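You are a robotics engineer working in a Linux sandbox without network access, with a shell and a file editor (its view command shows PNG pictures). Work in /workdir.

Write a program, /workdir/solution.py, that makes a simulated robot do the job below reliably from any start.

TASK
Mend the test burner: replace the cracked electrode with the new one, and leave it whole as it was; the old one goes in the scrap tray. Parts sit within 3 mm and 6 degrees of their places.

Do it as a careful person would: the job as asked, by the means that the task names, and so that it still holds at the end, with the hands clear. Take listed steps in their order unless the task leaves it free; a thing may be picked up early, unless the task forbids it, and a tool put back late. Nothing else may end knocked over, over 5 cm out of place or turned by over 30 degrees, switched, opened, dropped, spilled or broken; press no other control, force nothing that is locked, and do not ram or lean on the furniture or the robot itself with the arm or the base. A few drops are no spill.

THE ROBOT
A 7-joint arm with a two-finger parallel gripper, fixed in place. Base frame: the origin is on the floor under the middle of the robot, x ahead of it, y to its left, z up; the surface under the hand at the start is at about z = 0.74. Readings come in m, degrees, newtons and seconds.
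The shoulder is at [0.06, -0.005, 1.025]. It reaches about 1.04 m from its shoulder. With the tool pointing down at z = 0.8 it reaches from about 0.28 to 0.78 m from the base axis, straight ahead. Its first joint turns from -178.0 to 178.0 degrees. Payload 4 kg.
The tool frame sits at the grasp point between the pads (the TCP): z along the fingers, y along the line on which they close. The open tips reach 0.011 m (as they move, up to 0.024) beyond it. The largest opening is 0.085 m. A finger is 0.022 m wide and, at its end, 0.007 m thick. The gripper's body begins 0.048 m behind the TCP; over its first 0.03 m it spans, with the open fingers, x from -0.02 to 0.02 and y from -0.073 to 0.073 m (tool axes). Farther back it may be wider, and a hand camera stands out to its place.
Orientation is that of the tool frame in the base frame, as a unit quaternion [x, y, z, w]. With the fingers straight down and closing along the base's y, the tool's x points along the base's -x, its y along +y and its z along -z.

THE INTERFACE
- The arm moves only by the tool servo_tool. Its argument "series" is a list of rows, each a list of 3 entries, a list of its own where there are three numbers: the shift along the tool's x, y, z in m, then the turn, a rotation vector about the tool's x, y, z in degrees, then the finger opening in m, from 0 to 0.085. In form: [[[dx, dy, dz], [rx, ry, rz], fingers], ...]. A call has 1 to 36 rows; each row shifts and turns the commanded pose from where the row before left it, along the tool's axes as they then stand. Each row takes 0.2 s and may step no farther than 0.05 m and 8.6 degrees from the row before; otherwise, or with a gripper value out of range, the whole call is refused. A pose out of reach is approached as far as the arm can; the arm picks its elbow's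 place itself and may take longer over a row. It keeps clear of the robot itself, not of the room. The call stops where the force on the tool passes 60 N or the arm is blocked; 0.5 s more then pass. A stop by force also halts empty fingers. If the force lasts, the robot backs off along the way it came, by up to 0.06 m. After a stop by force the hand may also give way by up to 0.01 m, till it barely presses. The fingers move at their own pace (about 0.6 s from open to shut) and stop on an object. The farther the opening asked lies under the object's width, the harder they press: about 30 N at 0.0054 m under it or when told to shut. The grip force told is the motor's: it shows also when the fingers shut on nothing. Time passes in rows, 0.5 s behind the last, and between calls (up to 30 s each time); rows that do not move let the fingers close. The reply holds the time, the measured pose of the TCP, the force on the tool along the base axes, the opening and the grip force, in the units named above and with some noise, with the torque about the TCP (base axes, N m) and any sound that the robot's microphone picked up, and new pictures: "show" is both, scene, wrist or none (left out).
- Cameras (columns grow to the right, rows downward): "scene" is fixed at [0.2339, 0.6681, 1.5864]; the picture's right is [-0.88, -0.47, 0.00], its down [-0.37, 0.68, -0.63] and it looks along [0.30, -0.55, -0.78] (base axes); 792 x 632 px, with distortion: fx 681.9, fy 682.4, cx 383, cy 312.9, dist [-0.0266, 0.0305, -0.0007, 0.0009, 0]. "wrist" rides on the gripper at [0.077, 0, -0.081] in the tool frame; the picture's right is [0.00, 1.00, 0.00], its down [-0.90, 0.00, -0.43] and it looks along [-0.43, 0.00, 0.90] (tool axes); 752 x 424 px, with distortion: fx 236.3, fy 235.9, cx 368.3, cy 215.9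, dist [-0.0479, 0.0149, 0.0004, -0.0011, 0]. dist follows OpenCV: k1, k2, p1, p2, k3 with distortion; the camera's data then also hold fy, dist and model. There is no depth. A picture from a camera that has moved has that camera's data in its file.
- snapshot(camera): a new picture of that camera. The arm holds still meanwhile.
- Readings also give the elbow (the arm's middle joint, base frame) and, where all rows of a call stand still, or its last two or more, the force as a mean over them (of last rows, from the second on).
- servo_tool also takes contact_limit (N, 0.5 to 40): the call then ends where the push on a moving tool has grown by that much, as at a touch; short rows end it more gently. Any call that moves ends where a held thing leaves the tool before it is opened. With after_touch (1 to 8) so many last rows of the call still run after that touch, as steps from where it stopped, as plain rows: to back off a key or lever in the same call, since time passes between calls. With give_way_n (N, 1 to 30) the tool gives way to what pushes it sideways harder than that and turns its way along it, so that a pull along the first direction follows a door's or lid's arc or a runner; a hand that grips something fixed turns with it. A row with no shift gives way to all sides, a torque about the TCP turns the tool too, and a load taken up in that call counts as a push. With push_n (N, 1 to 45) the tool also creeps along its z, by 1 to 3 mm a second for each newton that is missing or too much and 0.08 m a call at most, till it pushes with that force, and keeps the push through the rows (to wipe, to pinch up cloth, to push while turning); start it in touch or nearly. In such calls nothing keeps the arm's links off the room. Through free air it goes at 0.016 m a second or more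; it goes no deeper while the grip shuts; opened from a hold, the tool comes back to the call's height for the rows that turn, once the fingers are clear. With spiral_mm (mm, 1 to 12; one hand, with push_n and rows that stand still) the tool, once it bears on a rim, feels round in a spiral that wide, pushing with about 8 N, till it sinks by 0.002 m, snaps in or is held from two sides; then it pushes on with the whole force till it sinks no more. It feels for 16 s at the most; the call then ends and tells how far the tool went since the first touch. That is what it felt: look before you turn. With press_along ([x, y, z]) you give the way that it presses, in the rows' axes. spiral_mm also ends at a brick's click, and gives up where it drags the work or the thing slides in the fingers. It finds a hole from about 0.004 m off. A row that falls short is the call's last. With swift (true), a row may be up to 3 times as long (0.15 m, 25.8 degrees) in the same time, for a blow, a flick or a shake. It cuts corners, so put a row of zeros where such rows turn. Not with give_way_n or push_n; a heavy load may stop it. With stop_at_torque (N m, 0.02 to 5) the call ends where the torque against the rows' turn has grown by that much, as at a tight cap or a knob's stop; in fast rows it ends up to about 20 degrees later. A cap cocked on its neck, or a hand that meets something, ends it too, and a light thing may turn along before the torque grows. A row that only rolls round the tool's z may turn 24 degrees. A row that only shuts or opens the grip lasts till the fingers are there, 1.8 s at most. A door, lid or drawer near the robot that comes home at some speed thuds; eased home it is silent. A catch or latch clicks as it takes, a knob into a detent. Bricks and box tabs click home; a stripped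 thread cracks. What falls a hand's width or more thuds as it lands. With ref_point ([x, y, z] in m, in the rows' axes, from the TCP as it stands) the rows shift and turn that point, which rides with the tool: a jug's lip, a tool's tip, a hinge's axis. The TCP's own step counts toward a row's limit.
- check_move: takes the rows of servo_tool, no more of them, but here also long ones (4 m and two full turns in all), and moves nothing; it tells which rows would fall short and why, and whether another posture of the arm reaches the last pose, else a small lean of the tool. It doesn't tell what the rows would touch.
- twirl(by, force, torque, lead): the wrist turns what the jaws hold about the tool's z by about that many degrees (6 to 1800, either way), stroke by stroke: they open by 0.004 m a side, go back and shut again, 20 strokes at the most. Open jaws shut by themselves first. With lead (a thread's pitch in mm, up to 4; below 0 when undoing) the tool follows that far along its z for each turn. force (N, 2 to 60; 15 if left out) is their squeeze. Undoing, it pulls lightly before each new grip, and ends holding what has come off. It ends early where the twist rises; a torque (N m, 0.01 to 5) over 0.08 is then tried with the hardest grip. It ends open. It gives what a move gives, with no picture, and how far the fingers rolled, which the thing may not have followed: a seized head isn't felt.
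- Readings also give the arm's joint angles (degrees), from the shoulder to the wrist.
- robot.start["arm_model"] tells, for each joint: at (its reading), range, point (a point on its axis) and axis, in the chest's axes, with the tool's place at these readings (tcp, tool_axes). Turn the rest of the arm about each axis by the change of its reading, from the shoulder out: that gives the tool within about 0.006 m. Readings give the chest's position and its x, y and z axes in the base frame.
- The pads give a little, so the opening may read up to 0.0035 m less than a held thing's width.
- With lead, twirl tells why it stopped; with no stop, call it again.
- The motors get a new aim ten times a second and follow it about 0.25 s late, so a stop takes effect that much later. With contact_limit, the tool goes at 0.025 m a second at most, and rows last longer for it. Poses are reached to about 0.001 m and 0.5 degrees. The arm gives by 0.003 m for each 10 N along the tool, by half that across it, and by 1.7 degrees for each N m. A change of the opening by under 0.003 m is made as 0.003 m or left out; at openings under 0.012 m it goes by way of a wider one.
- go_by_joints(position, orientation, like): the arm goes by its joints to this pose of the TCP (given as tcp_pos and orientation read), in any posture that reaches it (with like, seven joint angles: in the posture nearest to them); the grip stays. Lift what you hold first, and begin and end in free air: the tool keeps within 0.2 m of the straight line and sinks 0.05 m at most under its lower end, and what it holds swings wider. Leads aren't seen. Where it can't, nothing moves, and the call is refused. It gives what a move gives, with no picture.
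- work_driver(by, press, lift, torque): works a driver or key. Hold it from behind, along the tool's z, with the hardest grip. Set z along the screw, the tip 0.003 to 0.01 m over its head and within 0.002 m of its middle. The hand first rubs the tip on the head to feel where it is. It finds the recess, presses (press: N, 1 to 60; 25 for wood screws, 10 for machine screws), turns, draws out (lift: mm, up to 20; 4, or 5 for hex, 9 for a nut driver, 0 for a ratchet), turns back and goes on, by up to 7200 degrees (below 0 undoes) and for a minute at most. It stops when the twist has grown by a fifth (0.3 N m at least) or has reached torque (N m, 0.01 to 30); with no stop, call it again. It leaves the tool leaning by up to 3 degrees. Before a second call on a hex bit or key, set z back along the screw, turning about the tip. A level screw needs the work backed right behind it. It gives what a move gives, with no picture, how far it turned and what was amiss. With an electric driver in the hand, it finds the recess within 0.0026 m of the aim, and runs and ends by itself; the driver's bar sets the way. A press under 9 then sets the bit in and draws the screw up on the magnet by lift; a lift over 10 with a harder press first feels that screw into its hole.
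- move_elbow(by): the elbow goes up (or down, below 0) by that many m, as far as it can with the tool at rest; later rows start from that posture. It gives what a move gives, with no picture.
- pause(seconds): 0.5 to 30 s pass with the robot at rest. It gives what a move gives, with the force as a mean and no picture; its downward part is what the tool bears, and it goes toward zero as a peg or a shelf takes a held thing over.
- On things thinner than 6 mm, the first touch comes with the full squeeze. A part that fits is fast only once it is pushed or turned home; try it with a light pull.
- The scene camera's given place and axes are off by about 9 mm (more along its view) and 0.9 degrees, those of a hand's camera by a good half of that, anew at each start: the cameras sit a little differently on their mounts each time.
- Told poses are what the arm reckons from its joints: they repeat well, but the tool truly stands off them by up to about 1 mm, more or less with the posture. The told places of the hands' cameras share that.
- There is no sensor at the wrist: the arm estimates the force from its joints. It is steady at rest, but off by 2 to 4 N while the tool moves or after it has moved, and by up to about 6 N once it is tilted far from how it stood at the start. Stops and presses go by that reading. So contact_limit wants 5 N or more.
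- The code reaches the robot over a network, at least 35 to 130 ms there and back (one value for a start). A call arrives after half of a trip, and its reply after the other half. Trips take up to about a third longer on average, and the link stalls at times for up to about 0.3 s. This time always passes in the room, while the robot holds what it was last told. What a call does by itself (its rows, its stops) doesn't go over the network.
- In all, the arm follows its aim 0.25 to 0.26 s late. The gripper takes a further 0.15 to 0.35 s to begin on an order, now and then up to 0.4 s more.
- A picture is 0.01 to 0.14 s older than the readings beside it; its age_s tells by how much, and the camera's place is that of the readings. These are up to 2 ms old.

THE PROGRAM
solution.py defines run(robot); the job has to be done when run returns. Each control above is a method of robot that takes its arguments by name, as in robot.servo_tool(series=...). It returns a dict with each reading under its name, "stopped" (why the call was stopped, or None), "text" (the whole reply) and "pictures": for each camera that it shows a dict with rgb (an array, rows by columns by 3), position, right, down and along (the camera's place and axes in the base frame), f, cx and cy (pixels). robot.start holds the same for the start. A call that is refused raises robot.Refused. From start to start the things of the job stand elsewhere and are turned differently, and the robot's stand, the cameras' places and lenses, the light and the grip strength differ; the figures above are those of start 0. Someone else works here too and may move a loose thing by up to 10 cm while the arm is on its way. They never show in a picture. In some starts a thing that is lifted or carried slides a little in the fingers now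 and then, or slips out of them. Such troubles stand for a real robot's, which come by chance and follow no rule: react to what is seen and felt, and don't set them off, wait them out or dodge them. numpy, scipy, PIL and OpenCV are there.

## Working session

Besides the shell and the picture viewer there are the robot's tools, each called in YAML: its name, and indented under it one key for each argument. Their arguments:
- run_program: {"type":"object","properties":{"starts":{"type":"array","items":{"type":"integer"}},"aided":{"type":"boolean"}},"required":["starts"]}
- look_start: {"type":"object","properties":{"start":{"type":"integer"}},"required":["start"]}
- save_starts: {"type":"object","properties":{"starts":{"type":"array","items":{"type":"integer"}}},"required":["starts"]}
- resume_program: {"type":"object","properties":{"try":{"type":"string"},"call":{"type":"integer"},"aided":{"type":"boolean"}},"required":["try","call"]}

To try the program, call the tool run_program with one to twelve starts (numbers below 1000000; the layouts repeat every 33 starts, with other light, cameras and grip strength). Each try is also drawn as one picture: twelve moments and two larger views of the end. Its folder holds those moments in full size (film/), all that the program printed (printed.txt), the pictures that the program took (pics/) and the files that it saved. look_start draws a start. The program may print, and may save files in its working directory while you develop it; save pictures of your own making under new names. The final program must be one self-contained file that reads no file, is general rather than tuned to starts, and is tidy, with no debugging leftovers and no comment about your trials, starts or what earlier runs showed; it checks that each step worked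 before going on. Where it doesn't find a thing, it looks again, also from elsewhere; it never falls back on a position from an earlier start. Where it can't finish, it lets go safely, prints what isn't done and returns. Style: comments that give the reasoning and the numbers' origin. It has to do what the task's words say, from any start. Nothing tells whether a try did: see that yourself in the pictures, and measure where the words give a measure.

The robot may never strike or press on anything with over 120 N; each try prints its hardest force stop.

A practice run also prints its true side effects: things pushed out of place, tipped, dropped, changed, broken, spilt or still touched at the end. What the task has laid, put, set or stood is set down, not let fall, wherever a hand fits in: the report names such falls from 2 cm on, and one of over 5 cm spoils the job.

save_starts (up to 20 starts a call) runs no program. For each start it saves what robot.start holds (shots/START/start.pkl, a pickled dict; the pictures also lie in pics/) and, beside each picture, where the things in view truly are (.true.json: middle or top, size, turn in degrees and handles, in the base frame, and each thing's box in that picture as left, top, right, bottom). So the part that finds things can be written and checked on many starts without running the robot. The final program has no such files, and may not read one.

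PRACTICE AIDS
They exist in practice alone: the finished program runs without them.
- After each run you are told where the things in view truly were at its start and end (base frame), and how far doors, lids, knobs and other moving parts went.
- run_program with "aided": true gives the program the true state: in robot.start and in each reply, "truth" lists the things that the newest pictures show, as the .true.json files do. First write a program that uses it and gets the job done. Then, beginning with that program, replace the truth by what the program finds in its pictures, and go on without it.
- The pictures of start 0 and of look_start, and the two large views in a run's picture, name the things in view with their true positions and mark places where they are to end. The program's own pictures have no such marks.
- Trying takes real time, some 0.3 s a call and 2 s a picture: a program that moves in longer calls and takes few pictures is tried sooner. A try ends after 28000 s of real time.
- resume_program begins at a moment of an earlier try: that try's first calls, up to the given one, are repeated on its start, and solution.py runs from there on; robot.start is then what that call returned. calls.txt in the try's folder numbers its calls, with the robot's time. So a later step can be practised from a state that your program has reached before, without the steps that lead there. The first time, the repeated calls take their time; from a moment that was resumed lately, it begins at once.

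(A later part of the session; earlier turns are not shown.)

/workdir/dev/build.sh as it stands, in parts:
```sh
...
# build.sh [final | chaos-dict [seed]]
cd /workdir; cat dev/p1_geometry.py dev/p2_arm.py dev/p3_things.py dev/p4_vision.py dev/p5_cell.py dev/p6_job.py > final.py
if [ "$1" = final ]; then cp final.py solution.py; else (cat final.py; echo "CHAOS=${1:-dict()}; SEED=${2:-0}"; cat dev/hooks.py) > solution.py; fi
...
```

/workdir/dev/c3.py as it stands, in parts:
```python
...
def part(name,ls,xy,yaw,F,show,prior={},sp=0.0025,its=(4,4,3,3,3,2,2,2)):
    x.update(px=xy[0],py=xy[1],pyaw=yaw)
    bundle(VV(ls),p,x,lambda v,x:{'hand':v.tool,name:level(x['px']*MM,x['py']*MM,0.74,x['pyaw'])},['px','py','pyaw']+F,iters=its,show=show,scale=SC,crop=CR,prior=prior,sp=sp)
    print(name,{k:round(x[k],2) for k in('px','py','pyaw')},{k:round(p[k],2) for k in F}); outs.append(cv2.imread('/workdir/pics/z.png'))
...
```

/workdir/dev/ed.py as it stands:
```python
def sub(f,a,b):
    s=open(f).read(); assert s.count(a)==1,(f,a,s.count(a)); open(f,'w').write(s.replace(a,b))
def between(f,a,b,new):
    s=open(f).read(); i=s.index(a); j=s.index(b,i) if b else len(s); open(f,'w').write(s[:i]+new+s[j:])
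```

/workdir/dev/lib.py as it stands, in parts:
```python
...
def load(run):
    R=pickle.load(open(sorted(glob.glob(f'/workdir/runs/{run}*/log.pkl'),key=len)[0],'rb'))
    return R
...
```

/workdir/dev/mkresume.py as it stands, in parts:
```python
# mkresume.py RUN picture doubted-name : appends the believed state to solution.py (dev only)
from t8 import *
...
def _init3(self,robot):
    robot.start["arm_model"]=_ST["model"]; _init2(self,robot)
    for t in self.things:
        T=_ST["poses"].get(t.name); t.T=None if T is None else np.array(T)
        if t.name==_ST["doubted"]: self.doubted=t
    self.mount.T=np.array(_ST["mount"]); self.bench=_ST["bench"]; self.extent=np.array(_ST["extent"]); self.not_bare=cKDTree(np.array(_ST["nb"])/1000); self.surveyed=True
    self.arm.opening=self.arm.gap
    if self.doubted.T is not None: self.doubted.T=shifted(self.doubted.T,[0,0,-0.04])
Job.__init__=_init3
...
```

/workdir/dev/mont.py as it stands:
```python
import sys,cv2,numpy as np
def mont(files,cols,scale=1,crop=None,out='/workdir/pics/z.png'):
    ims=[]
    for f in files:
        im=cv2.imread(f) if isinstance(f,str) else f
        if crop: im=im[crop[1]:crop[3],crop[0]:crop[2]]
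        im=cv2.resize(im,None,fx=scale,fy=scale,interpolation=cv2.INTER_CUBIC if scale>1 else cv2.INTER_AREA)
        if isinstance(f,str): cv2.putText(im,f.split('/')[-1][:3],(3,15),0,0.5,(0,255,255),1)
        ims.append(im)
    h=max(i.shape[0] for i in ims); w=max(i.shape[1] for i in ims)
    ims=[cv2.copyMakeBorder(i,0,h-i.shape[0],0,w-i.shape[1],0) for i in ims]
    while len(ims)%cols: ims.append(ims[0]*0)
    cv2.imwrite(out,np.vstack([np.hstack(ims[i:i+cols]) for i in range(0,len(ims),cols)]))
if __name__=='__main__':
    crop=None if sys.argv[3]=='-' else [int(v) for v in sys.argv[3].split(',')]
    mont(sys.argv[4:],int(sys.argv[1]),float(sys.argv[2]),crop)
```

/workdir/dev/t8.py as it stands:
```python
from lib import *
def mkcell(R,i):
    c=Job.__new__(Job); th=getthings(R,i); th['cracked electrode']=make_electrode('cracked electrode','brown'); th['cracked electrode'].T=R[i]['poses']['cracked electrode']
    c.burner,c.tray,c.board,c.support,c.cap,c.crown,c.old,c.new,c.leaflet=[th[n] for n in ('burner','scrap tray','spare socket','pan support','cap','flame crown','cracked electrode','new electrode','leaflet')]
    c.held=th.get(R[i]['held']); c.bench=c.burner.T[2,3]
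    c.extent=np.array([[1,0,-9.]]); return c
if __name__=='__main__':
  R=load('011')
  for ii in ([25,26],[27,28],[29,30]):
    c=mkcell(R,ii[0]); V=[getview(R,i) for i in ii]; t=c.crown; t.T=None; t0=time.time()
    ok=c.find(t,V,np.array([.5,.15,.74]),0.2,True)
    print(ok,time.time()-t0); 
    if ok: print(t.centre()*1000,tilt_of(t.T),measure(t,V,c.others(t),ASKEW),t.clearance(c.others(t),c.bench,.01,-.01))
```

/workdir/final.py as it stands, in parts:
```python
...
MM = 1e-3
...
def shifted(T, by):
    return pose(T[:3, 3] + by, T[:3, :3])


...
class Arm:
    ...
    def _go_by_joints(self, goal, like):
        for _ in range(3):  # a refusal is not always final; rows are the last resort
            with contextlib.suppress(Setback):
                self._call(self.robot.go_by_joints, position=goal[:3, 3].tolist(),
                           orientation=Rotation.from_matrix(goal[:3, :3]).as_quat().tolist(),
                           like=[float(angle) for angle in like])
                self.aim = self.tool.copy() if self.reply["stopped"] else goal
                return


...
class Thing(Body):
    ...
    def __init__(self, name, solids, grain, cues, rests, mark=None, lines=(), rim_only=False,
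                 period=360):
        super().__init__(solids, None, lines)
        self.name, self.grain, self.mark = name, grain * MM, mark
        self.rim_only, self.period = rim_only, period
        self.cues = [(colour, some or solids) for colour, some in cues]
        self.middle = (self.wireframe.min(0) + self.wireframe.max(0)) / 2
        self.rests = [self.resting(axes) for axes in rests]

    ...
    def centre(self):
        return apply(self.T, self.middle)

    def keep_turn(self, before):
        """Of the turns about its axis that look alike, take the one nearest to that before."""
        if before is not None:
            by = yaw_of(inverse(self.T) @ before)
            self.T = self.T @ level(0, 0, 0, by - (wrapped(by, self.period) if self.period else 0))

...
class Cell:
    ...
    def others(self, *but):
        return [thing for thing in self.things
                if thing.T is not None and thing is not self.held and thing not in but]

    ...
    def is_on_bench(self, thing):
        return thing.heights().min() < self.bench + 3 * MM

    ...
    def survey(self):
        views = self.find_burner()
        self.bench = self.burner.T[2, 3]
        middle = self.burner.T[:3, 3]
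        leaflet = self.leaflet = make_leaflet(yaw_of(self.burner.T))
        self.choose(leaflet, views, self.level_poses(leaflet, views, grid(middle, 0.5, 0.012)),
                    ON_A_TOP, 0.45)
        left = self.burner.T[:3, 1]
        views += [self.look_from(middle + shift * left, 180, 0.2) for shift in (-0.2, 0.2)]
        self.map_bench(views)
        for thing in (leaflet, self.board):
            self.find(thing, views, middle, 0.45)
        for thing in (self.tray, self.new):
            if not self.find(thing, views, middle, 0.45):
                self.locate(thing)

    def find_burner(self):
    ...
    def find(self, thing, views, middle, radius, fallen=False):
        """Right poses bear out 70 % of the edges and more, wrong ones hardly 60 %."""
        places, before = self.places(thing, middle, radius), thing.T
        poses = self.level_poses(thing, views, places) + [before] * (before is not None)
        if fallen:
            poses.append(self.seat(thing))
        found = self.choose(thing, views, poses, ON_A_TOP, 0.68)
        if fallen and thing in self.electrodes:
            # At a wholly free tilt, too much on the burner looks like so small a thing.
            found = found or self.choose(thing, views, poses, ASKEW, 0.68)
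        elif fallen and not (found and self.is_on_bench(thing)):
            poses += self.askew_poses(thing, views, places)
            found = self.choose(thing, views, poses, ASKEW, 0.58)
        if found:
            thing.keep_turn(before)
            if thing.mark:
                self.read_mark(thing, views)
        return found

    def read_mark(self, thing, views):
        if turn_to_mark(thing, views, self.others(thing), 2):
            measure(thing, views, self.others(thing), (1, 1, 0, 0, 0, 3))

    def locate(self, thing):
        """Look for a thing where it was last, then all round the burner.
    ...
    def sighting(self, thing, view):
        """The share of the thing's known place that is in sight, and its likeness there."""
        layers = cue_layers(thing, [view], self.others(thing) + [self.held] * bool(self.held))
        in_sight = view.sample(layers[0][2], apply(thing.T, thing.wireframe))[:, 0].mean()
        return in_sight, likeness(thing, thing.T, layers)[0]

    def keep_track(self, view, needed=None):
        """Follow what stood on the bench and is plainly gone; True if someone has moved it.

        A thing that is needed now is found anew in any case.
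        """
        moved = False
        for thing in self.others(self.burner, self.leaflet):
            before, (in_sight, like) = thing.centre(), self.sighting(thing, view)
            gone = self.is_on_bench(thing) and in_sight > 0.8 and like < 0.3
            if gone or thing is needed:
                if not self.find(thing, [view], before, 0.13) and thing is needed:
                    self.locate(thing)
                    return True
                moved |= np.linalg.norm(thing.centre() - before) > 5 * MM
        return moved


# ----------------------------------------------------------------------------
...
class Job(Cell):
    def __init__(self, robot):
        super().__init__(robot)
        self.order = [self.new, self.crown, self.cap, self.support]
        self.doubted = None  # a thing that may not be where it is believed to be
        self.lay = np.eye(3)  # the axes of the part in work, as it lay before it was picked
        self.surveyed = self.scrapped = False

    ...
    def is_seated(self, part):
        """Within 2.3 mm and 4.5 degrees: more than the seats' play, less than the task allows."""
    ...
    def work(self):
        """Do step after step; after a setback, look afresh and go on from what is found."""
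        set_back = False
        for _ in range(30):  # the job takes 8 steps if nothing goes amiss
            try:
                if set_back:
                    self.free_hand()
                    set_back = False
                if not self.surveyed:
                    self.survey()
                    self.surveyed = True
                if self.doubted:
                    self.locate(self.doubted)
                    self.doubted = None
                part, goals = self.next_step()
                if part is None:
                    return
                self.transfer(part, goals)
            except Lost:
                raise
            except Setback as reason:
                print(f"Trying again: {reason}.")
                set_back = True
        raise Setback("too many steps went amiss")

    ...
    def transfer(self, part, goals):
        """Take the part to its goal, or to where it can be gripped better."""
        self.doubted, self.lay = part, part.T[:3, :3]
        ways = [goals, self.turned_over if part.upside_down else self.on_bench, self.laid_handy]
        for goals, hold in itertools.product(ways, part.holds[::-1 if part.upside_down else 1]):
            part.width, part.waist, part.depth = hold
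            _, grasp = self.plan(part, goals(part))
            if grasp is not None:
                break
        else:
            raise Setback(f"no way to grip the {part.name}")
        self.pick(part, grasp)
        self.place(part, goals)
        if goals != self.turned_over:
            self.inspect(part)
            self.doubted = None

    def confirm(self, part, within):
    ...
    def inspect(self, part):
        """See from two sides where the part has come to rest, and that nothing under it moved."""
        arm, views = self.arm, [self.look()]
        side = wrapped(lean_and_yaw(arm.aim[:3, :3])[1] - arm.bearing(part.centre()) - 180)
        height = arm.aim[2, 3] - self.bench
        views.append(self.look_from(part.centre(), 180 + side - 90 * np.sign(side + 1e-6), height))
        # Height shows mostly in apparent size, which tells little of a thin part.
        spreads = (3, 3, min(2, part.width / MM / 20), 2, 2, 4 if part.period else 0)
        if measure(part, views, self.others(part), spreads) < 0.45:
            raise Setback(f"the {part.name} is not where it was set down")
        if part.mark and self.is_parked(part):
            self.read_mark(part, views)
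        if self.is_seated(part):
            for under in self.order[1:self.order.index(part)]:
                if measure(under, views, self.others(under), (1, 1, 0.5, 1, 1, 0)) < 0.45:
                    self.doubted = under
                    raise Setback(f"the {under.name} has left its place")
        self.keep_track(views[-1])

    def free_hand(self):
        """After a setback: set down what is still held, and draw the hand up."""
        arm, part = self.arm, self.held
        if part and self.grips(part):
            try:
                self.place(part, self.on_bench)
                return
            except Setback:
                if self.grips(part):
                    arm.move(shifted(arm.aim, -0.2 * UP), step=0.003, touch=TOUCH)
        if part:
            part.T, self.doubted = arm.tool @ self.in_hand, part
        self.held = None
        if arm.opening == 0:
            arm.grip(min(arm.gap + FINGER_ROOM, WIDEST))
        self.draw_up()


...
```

run_program:
  starts: [76,175]
  aided: true

```text
start 76: the program ran to its end; ended at 502 s after 225 calls; force stops 0; side effects: none; picture: runs/047_start76/film.png
truly, at the start (base frame, m): new electrode middle [0.769, 0.376, 0.759], turned -62.0 degrees; flame crown middle [0.439, 0.438, 0.789], turned -135.0 degrees; enamel cap middle [0.438, 0.438, 0.807], turned -45.0 degrees; pan support middle [0.438, 0.438, 0.801], turned -45.0 degrees; cracked electrode middle [0.417, 0.416, 0.792], turned -45.0 degrees; scrap tray top [0.262, 0.686, 0.746], turned -45.0 degrees; electrode board middle [0.615, 0.332, 0.749], turned -45.0 degrees
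truly, at the end (base frame, m): new electrode middle [0.417, 0.416, 0.792], turned -111.0 degrees; flame crown middle [0.439, 0.438, 0.789], turned -136.0 degrees; enamel cap middle [0.44, 0.439, 0.807], turned -45.0 degrees; pan support middle [0.439, 0.438, 0.801], turned -45.0 degrees; cracked electrode middle [0.262, 0.687, 0.765], turned -5.0 degrees; scrap tray top [0.262, 0.686, 0.746], turned -45.0 degrees; electrode board middle [0.615, 0.332, 0.749], turned -45.0 degrees; leaflet middle [0.595, 0.685, 0.873], turned -38.0 degrees; scrap tray middle [0.262, 0.686, 0.757], turned -45.0 degrees
Trying again: the new electrode is not where it was set down.
The burner is whole again with the new electrode; the old one is in the scrap tray.

start 175: the program ran to its end; ended at 574 s after 270 calls; force stops 0; side effects: none; picture: runs/047_start175/film.png
truly, at the start (base frame, m): new electrode middle [0.769, 0.376, 0.759], turned -62.0 degrees; flame crown middle [0.439, 0.439, 0.789], turned -135.0 degrees; enamel cap middle [0.438, 0.438, 0.807], turned -45.0 degrees; pan support middle [0.438, 0.438, 0.801], turned -45.0 degrees; cracked electrode middle [0.416, 0.416, 0.792], turned -45.0 degrees; scrap tray top [0.262, 0.686, 0.746], turned -45.0 degrees
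truly, at the end (base frame, m): new electrode middle [0.416, 0.417, 0.792], turned -126.0 degrees; flame crown middle [0.438, 0.439, 0.789], turned -137.0 degrees; enamel cap middle [0.437, 0.439, 0.807], turned -21.0 degrees; pan support middle [0.438, 0.439, 0.801], turned -45.0 degrees; cracked electrode middle [0.261, 0.687, 0.765], turned -45.0 degrees; scrap tray top [0.262, 0.686, 0.746], turned -45.0 degrees; electrode board middle [0.615, 0.332, 0.749], turned -45.0 degrees; leaflet middle [0.595, 0.685, 0.873], turned -38.0 degrees; scrap tray middle [0.262, 0.686, 0.757], turned -45.0 degrees
reset posture
Trying again: the new electrode is not where it was set down.
Trying again: the fingers did not close on the cap.
Trying again: the arm was stopped: stopped in row 23: the held thing left the tool; the commanded pose is now the measured one.
The burner is whole again with the new electrode; the old one is in the scrap tray.
```

```bash
cd /workdir; for s in 76 175; do awk '/TRANSFER new/{n++} n==1' runs/047_start$s/log.txt | sed 's/  */ /g; s/true yaw=[-0-9.]*//' | cut -c1-175 | awk '/LOCATE/{l=1} !(l&&/measure/)' | head -26; echo; done
```

```text
 256.7 c105 p34 === TRANSFER new electrode on_seat cpu=66
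 256.7 c105 p34 plan None
 256.7 c105 p34 plan None
 256.7 c105 p34 plan None
 256.7 c105 p34 plan None
 256.7 c105 p34 plan handy [20. 20. 20. 20. 9.8 20. 10.4 9.7 9.2 10.6 9.8 11.4]
 256.7 c105 p34 plan w=8 rel yaw=310 lean=39 aside=-9.0 depth=2.0 strain=0.92
 256.7 c105 p34 pick
 266.4 c107 p34 MISS 1.8 {'step': 0.015} [-2.4, -0.9, -0.5]
 267.2 c108 p35 measure new electrode [35] 0.64 uvz=[ 186.07 -272.24 10.41] yaw=110.5 tilt=101.0 moved=[-2.11 0.02 0.06] ERR=[ 12.14 -6.18 -11.61]  tilt=0
 269.8 c110 p36 measure new electrode [36] 0.53 uvz=[ 187.28 -273.74 10.46] yaw=107.6 tilt=100.9 moved=[ 1.48 -1.1 0.05] ERR=[ 13.62 -7.28 -11.56]  tilt=0
 275.8 c114 p37 grip new electrode [37] uvz=[ 187.18 -273.99 10.41] yaw=107.3 tilt=100.9 inhand waist=[ 8.56 -0. 23.02] gap=0.0092 ERR=[ 13.73 -7.53 -12.59]  tilt=1
 277.5 c115 p37 place
 278.3 c116 p38 grip new electrode [38] uvz=[ 187.27 -274.04 18.59] yaw=107.3 tilt=100.9 inhand waist=[ 8.56 -0. 23.02] gap=0.0092 ERR=[ 13.83 -7.49 -12.41]  tilt=1
 278.3 c116 p38 plan handy [20. 20. 20. 20. 9.8 20. 10.4 9.7 9.2 10.6 9.8 11.4]
 287.4 c118 p39 grip new electrode [39] uvz=[ -59.86 -323.59 21.96] yaw=51.9 tilt=100.9 inhand waist=[ 8.56 -0. 23.02] gap=0.0092 ERR=[ 1.79 -15.75 -12.05]  tilt=1
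 291.1 c120 p39 MISS 5.4 {'step': 0.0015, 'touch': 10} [-2.6, -3.3, 7.9]
 291.1 c120 p39 lowered to uvz=[ -59.53 -324.2 10.35] yaw=52.0 tilt=101.0 height=-0.6 force [-2.6, -3.3, 7.9]
 298.9 c124 p39 inspect
 305.3 c127 p41 measure new electrode [40, 41] 0.34 uvz=[ -58.93 -323.05 9.73] yaw=54.5 tilt=99.6 moved=[-0.95 0.77 -0.12] ERR=[ 2.04 -14.79 -11.84]  tilt=0
 305.3 c127 p41 SETBACK inspect the new electrode is not where it was set down
 305.3 c127 p41 free_hand
 308.1 c128 p41 LOCATE new electrode
 318.9 c133 p43 choose new electrode True uvz=[ -61.57 -326.96 -0.05] yaw=-45.1 tilt=0.0 ERR=[ 0.68 -0.33 1.14]  tilt=0

 261.6 c112 p34 === TRANSFER new electrode on_seat cpu=61
 261.6 c112 p34 plan None
 261.6 c112 p34 plan None
 261.6 c112 p34 plan None
 261.6 c112 p34 plan None
 261.6 c112 p34 plan handy [20. 20. 20. 20. 9.7 20. 20. 20. 9.2 10.8 9.8 11.6]
 261.6 c112 p34 plan w=8 rel yaw=309 lean=34 aside=-9.0 depth=2.0 strain=0.95
 261.6 c112 p34 pick
 272.3 c113 p34 MISS 3.0 {'step': 0.04, 'opening': np.float64(0.0221)} [0.0, 0.1, -0.4]
 273.9 c115 p35 measure new electrode [35] 0.77 uvz=[ 187.7 -270.96 10.41] yaw=109.9 tilt=101.0 moved=[0.42 0.45 0.05] ERR=[ 10.4 -4.69 -12.38]  tilt=0
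 276.0 c117 p36 measure new electrode [36] 0.59 uvz=[ 187.86 -271.6 10.44] yaw=111.4 tilt=101.0 moved=[0.78 0.13 0.04] ERR=[ 11.17 -4.55 -12.34]  tilt=0
 281.7 c121 p37 grip new electrode [37] uvz=[ 188.61 -271.3 10.75] yaw=111.1 tilt=101.0 inhand waist=[ 9.27 0. 22.17] gap=0.0087 ERR=[ 11.48 -4.83 -13.04]  tilt=0
 283.3 c122 p37 place
 284.1 c123 p38 grip new electrode [38] uvz=[ 188.32 -271.17 18.37] yaw=111.2 tilt=101.0 inhand waist=[ 9.27 0. 22.17] gap=0.0087 ERR=[ 11.19 -4.95 -13.42]  tilt=0
 284.1 c123 p38 plan handy [20. 20. 20. 20. 9.7 20. 20. 20. 9.2 10.8 9.8 11.6]
 292.9 c125 p39 grip new electrode [39] uvz=[ -58.18 -326.01 21.52] yaw=51.7 tilt=100.9 inhand waist=[ 9.27 0. 22.17] gap=0.0087 ERR=[ 1.04 -12.24 -13.23]  tilt=1
 296.5 c127 p39 MISS 6.1 {'step': 0.0015, 'touch': 10} [-1.3, 0.0, 10.5]
 296.5 c127 p39 lowered to uvz=[ -58.45 -324.51 10.37] yaw=51.5 tilt=101.0 height=-0.1 force [-1.3, 0.0, 10.5]
 304.1 c131 p39 inspect
 310.1 c134 p41 measure new electrode [40, 41] 0.37 uvz=[ -57.23 -324.44 10.22] yaw=52.2 tilt=100.0 moved=[-0.74 0.96 0.23] ERR=[ 0.59 -11.51 -12.23]  tilt=0
 310.1 c134 p41 SETBACK inspect the new electrode is not where it was set down
 310.1 c134 p41 free_hand
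 312.8 c135 p41 LOCATE new electrode
 323.2 c140 p43 choose new electrode True uvz=[ -61.59 -329.65 -0.01] yaw=-45.1 tilt=0.0 ERR=[-0.92 0.8 0.42]  tilt=0
```

```bash
cd /workdir; for s in 76 175; do awk '/TRANSFER/{exit} /new electrode/' runs/047_start$s/log.txt | sed 's/  */ /g; s/true yaw=[-0-9.]*//; s/moved=.*ERR/ERR/' | cut -c1-150 | head -12; echo; done; awk '/TRANSFER cap on_seat/{n++} n>=1' runs/047_start175/log.txt | sed 's/  */ /g; s/true yaw=[-0-9.]*//' | cut -c1-175 | awk '/LOCATE/{l=1} !(l&&/measure/)' | head -14; grep -B3 -A1 "RESET" runs/047_start175/log.txt | cut -c1-180; cd dev; cat t17.py; sed -n 1,40p show.py
```

```text
 53.7 c19 p6 measure new electrode [0, 1, 2, 3, 4, 5, 6] 0.75 uvz=[ 186.67 -273.89 10.37] yaw=114.0 tilt=101.0 ERR=[ 14.17 -5.86 -11.65]  tilt=0
 53.7 c19 p6 measure new electrode [0, 1, 2, 3, 4, 5, 6] 0.78 uvz=[ 187.09 -273.92 10.36] yaw=112.0 tilt=101.0 ERR=[ 14.25 -6.2 -11.67]  tilt=0
 53.7 c19 p6 measure new electrode [0, 1, 2, 3, 4, 5, 6] 0.84 uvz=[ 189.33 -279.48 -0.03] yaw=-45.1 tilt=0.0 ERR=[ 2.13 -1.08 1.16]  tilt=0
 53.7 c19 p6 measure new electrode [0, 1, 2, 3, 4, 5, 6] 0.62 uvz=[ 187.51 -273.22 10.34] yaw=109.4 tilt=101.0 ERR=[ 13.7 -6.18 -11.69]  tilt=0
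 53.7 c19 p6 measure new electrode [0, 1, 2, 3, 4, 5, 6] 0.50 uvz=[ 208.05 -310.14 10.37] yaw=-53.9 tilt=101.0 ERR=[ 18.14 -6.55 -11.67]  tilt=0
 53.7 c19 p6 choose new electrode True uvz=[ 187.09 -273.92 10.36] yaw=112.0 tilt=101.0 ERR=[ 14.25 -6.2 -11.67]  tilt=0

 65.5 c26 p6 measure new electrode [0, 1, 2, 3, 4, 5, 6] 0.70 uvz=[ 185.99 -271.33 10.38] yaw=114.8 tilt=101.0 ERR=[ 10.08 -4.64 -12.42]  tilt=0
 65.5 c26 p6 measure new electrode [0, 1, 2, 3, 4, 5, 6] 0.75 uvz=[ 186.6 -271.17 10.36] yaw=111.5 tilt=101.0 ERR=[ 9.98 -5.14 -12.43]  tilt=0
 65.5 c26 p6 measure new electrode [0, 1, 2, 3, 4, 5, 6] 0.80 uvz=[ 189.62 -278.56 0. ] yaw=-44.9 tilt=0.0 ERR=[-0.2 -0.57 0.43]  tilt=0
 65.5 c26 p6 measure new electrode [0, 1, 2, 3, 4, 5, 6] 0.55 uvz=[ 186.2 -273.44 10.37] yaw=128.1 tilt=101.0 ERR=[ 12.76 -1.68 -12.42]  tilt=0
 65.5 c26 p6 choose new electrode True uvz=[ 186.6 -271.17 10.36] yaw=111.5 tilt=101.0 ERR=[ 9.98 -5.14 -12.43]  tilt=0

 413.2 c186 p57 === TRANSFER cap on_seat cpu=73
 413.2 c186 p57 plan w=51 rel yaw=160 lean=0 aside=-0.0 depth=6.5 strain=0.45
 413.2 c186 p57 pick
 418.8 c189 p58 measure cap [58] 0.93 uvz=[-14.57 155.29 0.07] yaw=-0.1 tilt=0.4 moved=[-0.11 0.01 0.02] ERR=[-0.17 0.31 -0.11]  tilt=0
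 420.6 c191 p59 measure cap [59] 0.94 uvz=[-14.46 155.02 0.04] yaw=-0.1 tilt=0.4 moved=[ 0.27 -0.11 -0.02] ERR=[ 0.1 0.2 -0.13]  tilt=0
 425.9 c194 p59 SETBACK pick the fingers did not close on the cap
 425.9 c194 p59 free_hand
 431.4 c196 p59 LOCATE cap
 439.6 c200 p61 choose cap True uvz=[-107.94 152. 0. ] yaw=-36.3 tilt=0.0 ERR=[ 0.04 -0.02 -0.17]  tilt=0
 449.4 c205 p63 choose cap True uvz=[-108.87 151.84 0.04] yaw=-42.2 tilt=0.0 ERR=[-0.51 -0.78 -0.13]  tilt=0
 449.4 c205 p63 === TRANSFER cap on_seat cpu=75
 449.4 c205 p63 plan w=51 rel yaw=157 lean=0 aside=-0.0 depth=6.5 strain=0.45
 449.4 c205 p63 pick
 463.7 c214 p66 grip cap [66] 0.86 uvz=[-107.9 151.67 0.21] yaw=-0.1 tilt=0.3 inhand waist=[-0.12 0.2 15.12] gap=0.0507 ERR=[ 0.33 -0.2 0.03]  tilt=0
   6.5 c3   p-1      TEXT out of reach, approached as far as the arm can: row 1
   7.7 c4   p-1      TEXT out of reach, approached as far as the arm can: row 3 (row 3: joint 1 at its end (1 is at the shoulder); short by 0.008 m and 7.0 degrees)
   8.7 c5   p-1      TEXT out of reach, approached as far as the arm can: row 1
   8.7 c5   p-1      RESET [175.5, -36.3, 95.2, 89.3, 36.4, 86.9, 124.9]
  17.5 c8   p-1      RESET done [41.7, 10.4, -5.9, 88.7, 1.2, 80.9, -0.7]
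  45.0 c22  p4      mark burner 1.00 uvz=[0. 0. 0.] yaw=0.0 tilt=0.0
# all pairs of search views for a part; offline find
from t8 import *
import re,os
from multiprocessing import Pool
def cases(pat,name):
    out=[]
    for d in sorted(glob.glob('/workdir/runs/'+pat)):
        seen=set()
        for l in open(d+'/log.txt'):
            m=re.search(r' p(\d+) +choose '+name,l)
            if m and int(m[1])>8 and int(m[1]) not in seen: seen.add(int(m[1])); out.append((d.split('/')[-1],int(m[1])))
    return out
_c={}
def one(a):
    run,i,name=a
    if run not in _c:
        _c.clear(); R=load(run); c0=mkcell(R,7); c0.map_bench([getview(R,k) for k in range(7)]); _c[run]=(R,c0.extent)
    R,ext=_c[run]; c=mkcell(R,i); c.extent=ext; c.held=None; V=[getview(R,k) for k in (i-1,i)]; t=[x for x in c.things if x.name==name][0]; t.T=None; t0=time.time()
    tn={'cap':'enamel cap'}.get(name,name); tr=next((x for k in (i,i-1,i-2,i-3,i+1,i+2,i-4,i-5,i-6) if k<len(R) for x in [truth(R[k],tn)] if x),None)
    spot=V[0].hand.T[:3,3]; d=np.hypot(*(tr['centre']-spot)[:2]) if tr else 9
    ok=c.find(t,V,spot,0.2,True)
    s=f"{run} {i} d={d*1000:.0f} tilt={tr and tr['tilt']} z={tr and tr['centre'][2]} "
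    if ok:
        e=np.linalg.norm(t.centre()-tr['centre'])*1000 if tr else 999
        s+=('RIGHT' if e<3 else 'FALSE')+' err %.1f tilt %.0f edges %.2f like %.2f'%(e,tilt_of(t.T),measure(t,V,c.others(t),(0,)*6),likeness(t,t.T,cue_layers(t,V,[]))[0])
        if e>=3: s+=' at '+str((apply(inverse(c.burner.T),t.centre())*1000).round())
    else: s+='none' if d>0.19 else 'MISSED'
    return s+' %.0fs'%(time.time()-t0)
if __name__=='__main__':
    name=sys.argv[2]; C=[c+(name,) for c in cases(sys.argv[1],name)][::int(sys.argv[3]) if len(sys.argv)>3 else 1]
    cv2.setNumThreads(1)
    with Pool(2) as p: res=p.map(one,C,4)
    print('\n'.join(r for r in res if 'none' not in r)); print({k:sum(k in r for r in res) for k in ('RIGHT','FALSE','MISSED','none')})
from lib import *
# show.py run cols scale crop|- overlay(0/1) i j k ...
R=load(sys.argv[1]); crop=None if sys.argv[4]=='-' else tuple(int(v) for v in sys.argv[4].split(','))
ims=[]
for i in map(int,sys.argv[6:]):
    v=getview(R,i); th=[t for t in getthings(R,i if sys.argv[5]!='2' else min(i+1,len(R)-1)).values() if t.T is not None] if sys.argv[5]!='0' else []
    im=draw(v,th,crop=crop,scale=float(sys.argv[3])); cv2.putText(im,str(i),(3,15),0,0.6,(0,255,255),2); ims.append(im)
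mont(ims,int(sys.argv[2]))
```

```bash
cd /workdir; head -12 runs/047_start175/calls.txt; head -8 runs/047_start175/log.txt | cut -c1-200; head -4 runs/046_start175/calls.txt; grep -c go_by runs/04[016]*/calls.txt | grep -v ":1$"; cd dev; python3 - <<'E'
import glob,pickle,numpy as np
for f in sorted(glob.glob('/workdir/runs/0[2-4]*/log.pkl')):
    R=pickle.load(open(f,'rb'))
    if len(R) and R[0]['call']!=3: print(f[14:26],R[0]['call'],R[0]['joint angles'])
E
```

```text
1 3.9 s go_by_joints
2 5.5 s servo_tool
3 6.5 s move_elbow
4 7.7 s servo_tool
5 8.7 s move_elbow
6 9.4 s servo_tool
7 10.4 s servo_tool
8 17.5 s go_by_joints
9 19.7 s servo_tool
10 20.6 s servo_tool
11 22.4 s servo_tool
12 23.2 s servo_tool
   0.0 c0   p-1   work
   5.5 c2   p-1      TEXT out of reach, approached as far as the arm can: row 5 (row 5: joint 1 at its end (1 is at the shoulder); short by 0.006 m and 7.0 degrees)
   6.5 c3   p-1      TEXT out of reach, approached as far as the arm can: row 1
   7.7 c4   p-1      TEXT out of reach, approached as far as the arm can: row 3 (row 3: joint 1 at its end (1 is at the shoulder); short by 0.008 m and 7.0 degrees)
   8.7 c5   p-1      TEXT out of reach, approached as far as the arm can: row 1
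   8.7 c5   p-1      RESET [175.5, -36.3, 95.2, 89.3, 36.4, 86.9, 124.9]
  17.5 c8   p-1      RESET done [41.7, 10.4, -5.9, 88.7, 1.2, 80.9, -0.7]
  45.0 c22  p4      mark burner 1.00 uvz=[0. 0. 0.] yaw=0.0 tilt=0.0
1 3.8 s go_by_joints
2 5.5 s servo_tool
3 6.5 s move_elbow
4 7.7 s servo_tool
runs/046_start175/calls.txt:2
runs/046_start80/calls.txt:2
020_start13/ 4 [4.5, 22.0, 6.0, 83.8, -2.2, 74.4, 2.7]
020_start17/ 4 [68.0, 34.9, 13.1, 62.8, -7.7, 83.2, 6.0]
020_start21/ 4 [69.4, 34.6, 18.6, 64.1, -10.7, 82.8, 7.9]
020_start30/ 4 [76.8, 34.5, 21.6, 64.9, -12.0, 83.0, 9.2]
020_start6/l 4 [53.4, 35.5, -1.3, 61.5, 0.8, 83.2, 0.0]
020_start7/l 4 [63.7, 44.8, 10.7, 44.2, -7.8, 91.3, 4.3]
022_start17/ 4 [68.0, 34.9, 13.2, 62.9, -7.7, 83.1, 5.9]
022_start21/ 4 [69.6, 35.0, 18.9, 63.6, -10.8, 83.3, 8.1]
023_start17/ 4 [67.8, 34.9, 12.7, 62.9, -7.3, 83.0, 5.6]
023_start22/ 4 [-11.9, 21.4, -17.9, 86.0, 6.7, 73.6, -5.6]
023_start23/ 4 [47.7, 48.3, 4.5, 37.1, -3.5, 94.9, 2.1]
023_start25/ 4 [62.9, 47.1, 23.3, 41.2, -16.9, 94.2, 8.1]
024_start27/ 4 [34.9, 25.5, 17.5, 79.1, -7.6, 76.4, 7.1]
024_start31/ 4 [60.4, 50.9, 24.4, 33.3, -19.2, 98.0, 7.4]
024_start33/ 4 [28.2, 24.6, 16.3, 80.4, -7.1, 76.1, 6.9]
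024_start35/ 5 [59.9, 30.0, 10.5, 71.2, -5.3, 79.3, 4.9]
024_start36/ 4 [53.3, 30.7, 3.3, 69.7, -1.7, 79.8, 2.0]
027_start27/ 4 [35.8, 25.6, 19.0, 79.1, -8.3, 76.7, 7.8]
027_start31/ 4 [60.5, 50.8, 24.6, 33.6, -19.1, 97.7, 7.6]
027_start35/ 4 [59.8, 30.0, 10.4, 71.1, -5.3, 79.3, 4.9]
027_start37/ 4 [62.4, 33.8, 22.8, 66.3, -12.6, 82.2, 9.8]
027_start38/ 4 [60.3, 43.0, 23.2, 49.3, -15.6, 90.1, 9.0]
027_start39/ 4 [60.3, 32.3, 12.2, 67.5, -6.6, 81.1, 5.6]
027_start41/ 4 [4.8, 36.4, -1.5, 59.7, 1.0, 83.9, -0.1]
028_start35/ 4 [60.3, 30.0, 11.2, 71.1, -5.7, 79.3, 5.1]
028_start37/ 4 [62.4, 33.7, 22.7, 66.3, -12.3, 82.1, 9.7]
028_start43/ 4 [58.6, 41.4, 22.6, 52.3, -14.7, 88.8, 9.0]
028_start44/ 4 [56.3, 38.9, 21.3, 56.8, -13.1, 86.2, 8.7]
028_start45/ 4 [-18.7, 22.5, -26.1, 85.6, 10.0, 74.1, -8.2]
034_start46/ 4 [12.3, 21.3, 16.8, 85.4, -6.1, 74.1, 6.4]
034_start47/ 4 [23.3, 28.6, -2.5, 73.4, 1.2, 78.2, 0.1]
034_start48/ 4 [57.4, 51.1, 18.0, 32.1, -14.1, 98.1, 5.7]
034_start49/ 4 [14.0, 29.9, -16.5, 72.7, 8.2, 78.5, -6.0]
034_start50/ 4 [57.2, 38.5, -9.9, 56.7, 6.0, 85.3, -3.2]
034_start51/ 4 [68.3, 43.8, 14.6, 46.5, -10.2, 90.5, 5.7]
035_start49/ 4 [14.2, 30.0, -16.4, 72.4, 8.3, 78.8, -6.0]
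037_start49/ 2 [31.0, 35.5, 11.9, 89.4, -8.0, 56.0, -52.3]
038_start49/ 2 [31.0, 35.5, 12.1, 89.5, -8.3, 56.0, -52.0]
039_start49/ 2 [31.0, 35.5, 11.9, 89.4, -8.0, 56.0, -52.3]
047_start175 12 [44.7, 39.2, -5.2, 54.9, 3.4, 85.9, -1.8]
047_start76/ 4 [59.8, 39.2, 23.7, 56.6, -14.9, 86.8, 9.9]
```

```bash
cd /workdir/dev; export OMP_NUM_THREADS=1; python3 - <<'E'
from ed import *
sub('p2_arm.py','''        for _ in range(3):  # a refusal is not always final; rows are the last resort
''','''        """The robot may refuse, or take a posture with joints half a turn off; then ask again.

        If that does not help, rows are the last resort.
        """
        for _ in range(3):
''')
sub('p2_arm.py','''if self.reply["stopped"] else goal
                return''','''if self.reply["stopped"] else goal
                if np.abs(np.subtract(self.reply["joint angles"], like)).max() < 90:
                    return''')
sub('p3_things.py','''        self.rim_only, self.period = rim_only, period
''','''        self.rim_only, self.period = rim_only, period
        self.doubted = False  # True while it has yet to be looked at closely, from two sides
''')
sub('p5_cell.py','''        for thing in (leaflet, self.board):
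            self.find(thing, views, middle, 0.45)
        for thing in (self.tray, self.new):
            if not self.find(thing, views, middle, 0.45):
                self.locate(thing)
''','''        for thing in (leaflet, self.board, self.tray, self.new):
            self.find(thing, views, middle, 0.45)
        self.tray.doubted = self.tray.T is None
        self.new.doubted = True  # seen from one side, a standing electrode looks like a lying one
''')
sub('p5_cell.py','''                thing.keep_turn(before)
                return
''','''                thing.keep_turn(before)
                thing.doubted = False
                return
''')
between('p5_cell.py','    def keep_track',None,'''    def keep_track(self, view, needed=None):
        """Follow what stood on the bench and is plainly gone; True if someone has moved it.

        A thing that is needed now is found anew in any case.  For a part, one view is not enough.
        """
        moved = False
        for thing in self.others(self.burner, self.leaflet):
            before, (in_sight, like) = thing.centre(), self.sighting(thing, view)
            gone = self.is_on_bench(thing) and in_sight > 0.8 and like < 0.3
            if gone or thing is needed:
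                if not self.find(thing, [view], before, 0.13) and thing is needed:
                    self.locate(thing)
                    return True
                if np.linalg.norm(thing.centre() - before) > 5 * MM:
                    moved, thing.doubted = True, isinstance(thing, Part)
        return moved
''')
sub('p6_job.py','''        self.doubted = None  # a thing that may not be where it is believed to be
''','')
sub('p6_job.py','''                if self.doubted:
                    self.locate(self.doubted)
                    self.doubted = None
''','''                for thing in self.things:
                    if thing.doubted:
                        self.locate(thing)
''')
sub('p6_job.py','self.doubted, self.lay = part, part.T[:3, :3]','part.doubted, self.lay = True, part.T[:3, :3]')
sub('p6_job.py','''            self.inspect(part)
            self.doubted = None
''','''            self.inspect(part)
''')
sub('p6_job.py','''            self.read_mark(part, views)
        if self.is_seated(part):''','''            self.read_mark(part, views)
        part.doubted = False
        if self.is_seated(part):''')
sub('p6_job.py','self.doubted = under','under.doubted = True')
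sub('p6_job.py','part.T, self.doubted = arm.tool @ self.in_hand, part','part.T = arm.tool @ self.in_hand')
sub('mkresume.py','self.doubted=t','t.doubted=True; d=t')
sub('mkresume.py','if self.doubted.T is not None: self.doubted.T=shifted(self.doubted.T,[0,0,-0.04])','if d.T is not None: d.T=shifted(d.T,[0,0,-0.04])')
E
grep -n doubted p?_*.py; tail -c 200 p2_arm.py | od -c | tail -3; ./build.sh; awk 'length>100{print FILENAME": "FNR": "length}' ../final.py; grep -n -B4 -A3 "^# The bench: what" ../final.py | head -20
```

```text
p3_things.py:27:        self.doubted = False  # True while it has yet to be looked at closely, from two sides
p5_cell.py:161:        self.tray.doubted = self.tray.T is None
p5_cell.py:162:        self.new.doubted = True  # seen from one side, a standing electrode looks like a lying one
p5_cell.py:347:                thing.doubted = False
p5_cell.py:376:                    moved, thing.doubted = True, isinstance(thing, Part)
p6_job.py:80:                    if thing.doubted:
p6_job.py:238:        part.doubted, self.lay = True, part.T[:3, :3]
p6_job.py:387:        part.doubted = False
p6_job.py:391:                    under.doubted = True
0000260                                                                
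0000300       r   e   t   u   r   n  \n
0000310
1816 final.py
1017-    return plain
1018-
1019-
1020-# ----------------------------------------------------------------------------
1021:# The bench: what stands where, and moves of the hand that keep clear of it
1022-# ----------------------------------------------------------------------------
1023-ON_A_TOP = (4, 4, 0.3, 0.2, 0.2, 6)  # spreads for a thing that rests on a known top
1024-ASKEW = (4, 4, 4, 6, 6, 6)
```

run_program:
  starts: [76,175,80,74]
  aided: true

```text
start 76: the program ran to its end; ended at 454 s after 201 calls; force stops 0; side effects: none; picture: runs/048_start76/film.png
truly, at the start (base frame, m): new electrode middle [0.769, 0.376, 0.759], turned -62.0 degrees; flame crown middle [0.439, 0.438, 0.789], turned -135.0 degrees; enamel cap middle [0.438, 0.438, 0.807], turned -45.0 degrees; pan support middle [0.438, 0.438, 0.801], turned -45.0 degrees; cracked electrode middle [0.417, 0.416, 0.792], turned -45.0 degrees; scrap tray top [0.262, 0.686, 0.746], turned -45.0 degrees; electrode board middle [0.615, 0.332, 0.749], turned -45.0 degrees
truly, at the end (base frame, m): new electrode middle [0.417, 0.417, 0.792], turned -84.0 degrees; flame crown middle [0.439, 0.438, 0.789], turned -137.0 degrees; enamel cap middle [0.439, 0.438, 0.807], turned -45.0 degrees; pan support middle [0.439, 0.438, 0.801], turned -45.0 degrees; cracked electrode middle [0.262, 0.686, 0.765], turned -5.0 degrees; scrap tray top [0.262, 0.686, 0.746], turned -45.0 degrees; electrode board middle [0.615, 0.332, 0.749], turned -45.0 degrees; leaflet middle [0.595, 0.685, 0.873], turned -38.0 degrees; scrap tray middle [0.262, 0.686, 0.757], turned -45.0 degrees
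The burner is whole again with the new electrode; the old one is in the scrap tray.

start 175: the program ran to its end; ended at 468 s after 217 calls; force stops 0; side effects: none; picture: runs/048_start175/film.png
truly, at the start (base frame, m): new electrode middle [0.769, 0.376, 0.759], turned -62.0 degrees; flame crown middle [0.439, 0.439, 0.789], turned -135.0 degrees; enamel cap middle [0.438, 0.438, 0.807], turned -45.0 degrees; pan support middle [0.438, 0.438, 0.801], turned -45.0 degrees; cracked electrode middle [0.416, 0.416, 0.792], turned -45.0 degrees; scrap tray top [0.262, 0.686, 0.746], turned -45.0 degrees
truly, at the end (base frame, m): new electrode middle [0.416, 0.417, 0.792], turned -116.0 degrees; flame crown middle [0.439, 0.439, 0.789], turned -136.0 degrees; enamel cap middle [0.438, 0.439, 0.807], turned -45.0 degrees; pan support middle [0.439, 0.438, 0.801], turned -45.0 degrees; cracked electrode middle [0.262, 0.687, 0.765], turned -45.0 degrees; scrap tray top [0.262, 0.686, 0.746], turned -45.0 degrees; electrode board middle [0.615, 0.332, 0.749], turned -45.0 degrees; leaflet middle [0.595, 0.685, 0.873], turned -38.0 degrees; scrap tray middle [0.262, 0.686, 0.757], turned -45.0 degrees
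reset posture
moved seen 44
Trying again: the flame crown is not where it was.
The burner is whole again with the new electrode; the old one is in the scrap tray.

start 80: the program ran to its end; ended at 545 s after 247 calls; force stops 0; side effects: none; picture: runs/048_start80/film.png
truly, at the start (base frame, m): new electrode middle [0.597, 0.132, 0.759], turned -71.0 degrees; flame crown middle [0.52, 0.2, 0.789], turned 180.0 degrees; enamel cap middle [0.52, 0.2, 0.807], turned -90.0 degrees; pan support middle [0.52, 0.2, 0.801], turned -90.0 degrees; cracked electrode middle [0.489, 0.2, 0.792], turned -90.0 degrees; scrap tray top [0.57, 0.5, 0.746], turned -90.0 degrees; electrode board middle [0.57, 0.0, 0.749], turned -90.0 degrees; leaflet middle [0.804, 0.151, 0.873], turned -102.0 degrees
truly, at the end (base frame, m): new electrode middle [0.489, 0.201, 0.792], turned -78.0 degrees; flame crown middle [0.52, 0.2, 0.789], turned 177.0 degrees; enamel cap middle [0.519, 0.199, 0.807], turned -88.0 degrees; pan support middle [0.519, 0.2, 0.801], turned -90.0 degrees; cracked electrode middle [0.571, 0.5, 0.765], turned -129.0 degrees; scrap tray top [0.57, 0.5, 0.746], turned -90.0 degrees; electrode board middle [0.57, 0.0, 0.749], turned -90.0 degrees; leaflet middle [0.804, 0.151, 0.873], turned -102.0 degrees; scrap tray middle [0.57, 0.5, 0.757], turned -90.0 degrees
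The burner is whole again with the new electrode; the old one is in the scrap tray.

start 74: the program ran to its end; ended at 441 s after 197 calls; force stops 0; side effects: none; picture: runs/048_start74/film.png
truly, at the start (base frame, m): new electrode middle [0.656, -0.034, 0.767], turned -37.0 degrees; flame crown middle [0.62, 0.05, 0.789], turned 180.0 degrees; enamel cap middle [0.62, 0.05, 0.807], turned -90.0 degrees; pan support middle [0.62, 0.05, 0.801], turned -90.0 degrees; cracked electrode middle [0.589, 0.05, 0.792], turned -90.0 degrees; scrap tray top [0.67, 0.35, 0.746], turned -90.0 degrees; electrode board middle [0.67, -0.15, 0.749], turned -90.0 degrees
truly, at the end (base frame, m): new electrode middle [0.59, 0.05, 0.792], turned -39.0 degrees; flame crown middle [0.62, 0.05, 0.789], turned -179.0 degrees; enamel cap middle [0.62, 0.05, 0.807], turned -90.0 degrees; pan support middle [0.621, 0.05, 0.801], turned -90.0 degrees; cracked electrode middle [0.67, 0.35, 0.765], turned -90.0 degrees; scrap tray top [0.67, 0.35, 0.746], turned -90.0 degrees; leaflet middle [0.867, 0.025, 0.873], turned -102.0 degrees; electrode board middle [0.67, -0.15, 0.749], turned -90.0 degrees; scrap tray middle [0.67, 0.35, 0.757], turned -90.0 degrees
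The burner is whole again with the new electrode; the old one is in the scrap tray.
```

```bash
cd /workdir; for s in 76 175 80 74; do echo "# $s $(grep -c go_by runs/048_start$s/calls.txt)"; grep "choose new\|LOCATE\|SETB\|RESET\|TEXT\|MOVED\|TRANSFER new" runs/048_start$s/log.txt | sed 's/  */ /g; s/true yaw=[-0-9.]*//' | cut -c1-150 | head -12; done
```

```text
# 76 1
 51.9 c19 p6 choose new electrode True uvz=[ 187.37 -274.01 10.37] yaw=112.2 tilt=101.0 ERR=[ 14.54 -6.04 -11.82]  tilt=0
 51.9 c19 p6 LOCATE new electrode
 91.7 c24 p8 choose new electrode True uvz=[ 188.64 -277.91 -0.11] yaw=-45.1 tilt=0.1 ERR=[ 0.51 -0.53 0.92]  tilt=0
 265.7 c109 p36 === TRANSFER new electrode on_seat cpu=58
# 175 2
 5.0 c2 p-1 TEXT out of reach, approached as far as the arm can: row 5 (row 5: joint 1 at its end (1 is at the shoulder); short by 0.006 m and 7.0 deg
 6.0 c3 p-1 TEXT out of reach, approached as far as the arm can: row 1
 7.2 c4 p-1 TEXT out of reach, approached as far as the arm can: row 3 (row 3: joint 1 at its end (1 is at the shoulder); short by 0.007 m and 7.0 deg
 8.3 c5 p-1 TEXT out of reach, approached as far as the arm can: row 1
 8.3 c5 p-1 RESET [175.1, -35.2, 96.5, 89.4, 35.0, 85.7, 127.0]
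 17.2 c8 p-1 RESET done [40.9, 10.5, -6.9, 88.6, 1.4, 81.0, -1.2]
 63.6 c26 p6 choose new electrode True uvz=[ 190.02 -279.09 -0. ] yaw=-45.0 tilt=0.0 ERR=[ 0.5 -0.35 -0. ]  tilt=0
 63.6 c26 p6 LOCATE new electrode
 106.8 c31 p8 choose new electrode True uvz=[ 189.37 -277.99 -0.12] yaw=-44.0 tilt=0.0 ERR=[-0.75 -0.04 -0.12]  tilt=0
 269.6 c116 p36 === TRANSFER new electrode on_seat cpu=61
 325.4 c143 p44 MOVED seen
 325.4 c143 p44 SETBACK confirm the flame crown is not where it was
# 80 7
 9.3 c3 p-1 TEXT out of reach, approached as far as the arm can: row 1
 16.2 c7 p0 TEXT out of reach, approached as far as the arm can: row 1
 22.0 c11 p1 TEXT out of reach, approached as far as the arm can: row 1
 31.0 c15 p2 TEXT out of reach, approached as far as the arm can: row 1
 37.6 c18 p3 TEXT out of reach, approached as far as the arm can: row 1
 51.4 c25 p5 TEXT out of reach, approached as far as the arm can: row 1
 59.1 c29 p6 TEXT out of reach, approached as far as the arm can: row 1
 64.6 c33 p7 TEXT out of reach, approached as far as the arm can: row 1
 73.2 c37 p8 TEXT out of reach, approached as far as the arm can: row 1
 79.8 c40 p9 TEXT out of reach, approached as far as the arm can: row 1
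 151.4 c65 p18 choose new electrode True uvz=[ 76.99 -68.15 -0.06] yaw=-0.3 tilt=0.0 ERR=[-1.38 0.26 0.42]  tilt=0
 151.4 c65 p18 LOCATE new electrode
# 74 1
 54.3 c18 p6 choose new electrode True uvz=[ 35.95 -84.1 7.8 ] yaw=0.1 tilt=0.0 ERR=[ 0.38 -1.2 0.49]  tilt=0
 54.3 c18 p6 LOCATE new electrode
 95.7 c23 p8 choose new electrode True uvz=[ 36.12 -84.1 7.98] yaw=0.1 tilt=0.0 ERR=[ 0.55 -1.21 0.68]  tilt=0
 266.6 c108 p36 === TRANSFER new electrode on_seat cpu=66
```

```bash
cd /workdir; head -5 runs/048_start175/calls.txt; grep -n go_by runs/048_start80/calls.txt; grep "calibrate" runs/048_start80/log.txt | cut -c1-150; cd dev; python3 - <<'E'
from lib import *
R=load('048_start80')
for i,r in enumerate(R[:20]): print(i,r['call'],r['joint angles'],r['elbow'],np.round(r['tcp_pos'],2))
E
python3 - <<'E'
import pickle
print(pickle.load(open('/workdir/shots/14/start.pkl','rb'))['joint angles'])
E
```

```text
1 3.4 s go_by_joints
2 5.0 s servo_tool
3 6.0 s move_elbow
4 7.2 s servo_tool
5 8.3 s move_elbow
1:1 2.5 s go_by_joints
20:20 41.2 s go_by_joints
23:23 49.4 s go_by_joints
42:42 87.2 s go_by_joints
43:43 88.0 s go_by_joints
44:44 88.8 s go_by_joints
48:48 99.8 s go_by_joints
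  38.5 c19  p4     calibrate False [0. 0. 0.] [0. 0. 0.] None
  80.7 c41  p10    calibrate False [0. 0. 0.] [0. 0. 0.] None
 125.3 c61  p16    calibrate True [ 0.36 -3.43 -3.78] [-0.35  0.13 -0.14] (array([518.26, 199.98, 739.98]), np.float64(0.31))
0 5 [172.4, -34.4, 130.2, 76.0, 25.7, 81.3, -18.4] [0.2931, -0.0149, 1.3748] [0.52 0.19 1.02]
1 9 [171.9, -38.7, 129.4, 86.7, 31.3, 69.4, -113.9] [0.3188, -0.0211, 1.3559] [0.52 0.2  0.94]
2 13 [172.7, -42.7, 130.9, 90.4, 35.3, 63.3, -117.1] [0.342, -0.02, 1.337] [0.52 0.2  0.89]
3 16 [174.0, -41.5, 134.4, 90.2, 32.2, 62.1, -24.4] [0.3359, -0.0121, 1.3429] [0.52 0.2  0.89]
4 19 [172.6, -40.0, 131.2, 87.9, 31.8, 66.8, 65.7] [0.3271, -0.0179, 1.35] [0.52 0.2  0.92]
5 22 [155.6, -30.8, 140.2, 69.5, 19.1, 86.1, -12.7] [0.26, -0.072, 1.3879] [0.56 0.   1.06]
6 27 [171.1, -35.2, 124.8, 77.4, 28.7, 81.7, -21.3] [0.298, -0.0219, 1.371] [0.51 0.2  1.02]
7 31 [171.1, -39.3, 127.8, 86.6, 32.3, 69.9, -114.9] [0.322, -0.0251, 1.354] [0.52 0.2  0.94]
8 35 [172.4, -42.8, 130.5, 90.4, 35.5, 63.3, -117.3] [0.342, -0.022, 1.3368] [0.52 0.2  0.89]
9 38 [174.5, -41.3, 135.2, 90.1, 31.6, 62.1, -23.9] [0.3341, -0.0099, 1.3441] [0.52 0.2  0.89]
10 41 [172.5, -40.2, 130.9, 87.7, 32.0, 66.9, 65.7] [0.328, -0.0189, 1.349] [0.52 0.2  0.92]
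11 47 [58.2, 27.8, 23.2, 68.8, -10.5, 85.5, 8.6] [0.1699, 0.1658, 1.396] [0.42 0.36 1.06]
12 51 [36.8, 27.6, 20.9, 76.4, -9.5, 77.8, 8.0] [0.2209, 0.1131, 1.3968] [0.51 0.2  1.02]
13 54 [47.4, 34.1, 39.1, 86.3, -22.4, 67.5, -71.1] [0.2269, 0.1721, 1.3709] [0.52 0.2  0.94]
14 57 [47.0, 38.0, 38.1, 90.0, -25.7, 60.9, -68.2] [0.244, 0.187, 1.3539] [0.52 0.2  0.89]
15 59 [33.4, 34.7, 15.1, 89.3, -10.0, 57.3, 8.2] [0.264, 0.128, 1.3699] [0.52 0.2  0.89]
16 61 [18.8, 32.1, -7.3, 87.2, 4.4, 60.8, 86.3] [0.2729, 0.0671, 1.3818] [0.52 0.2  0.92]
17 63 [14.8, 26.9, 22.1, 93.4, -11.3, 62.1, 10.4] [0.248, 0.0431, 1.399] [0.52 0.   0.94]
18 65 [44.6, 45.5, 7.9, 57.6, -5.8, 77.2, 3.5] [0.2778, 0.2069, 1.3191] [0.52 0.4  0.94]
19 68 [28.9, 42.8, 27.8, 78.7, -20.9, 63.7, -44.4] [0.3151, 0.134, 1.3321] [0.6  0.13 0.88]
[57.8, 15.7, -0.9, 81.4, 0.2, 82.9, 121.2]
```

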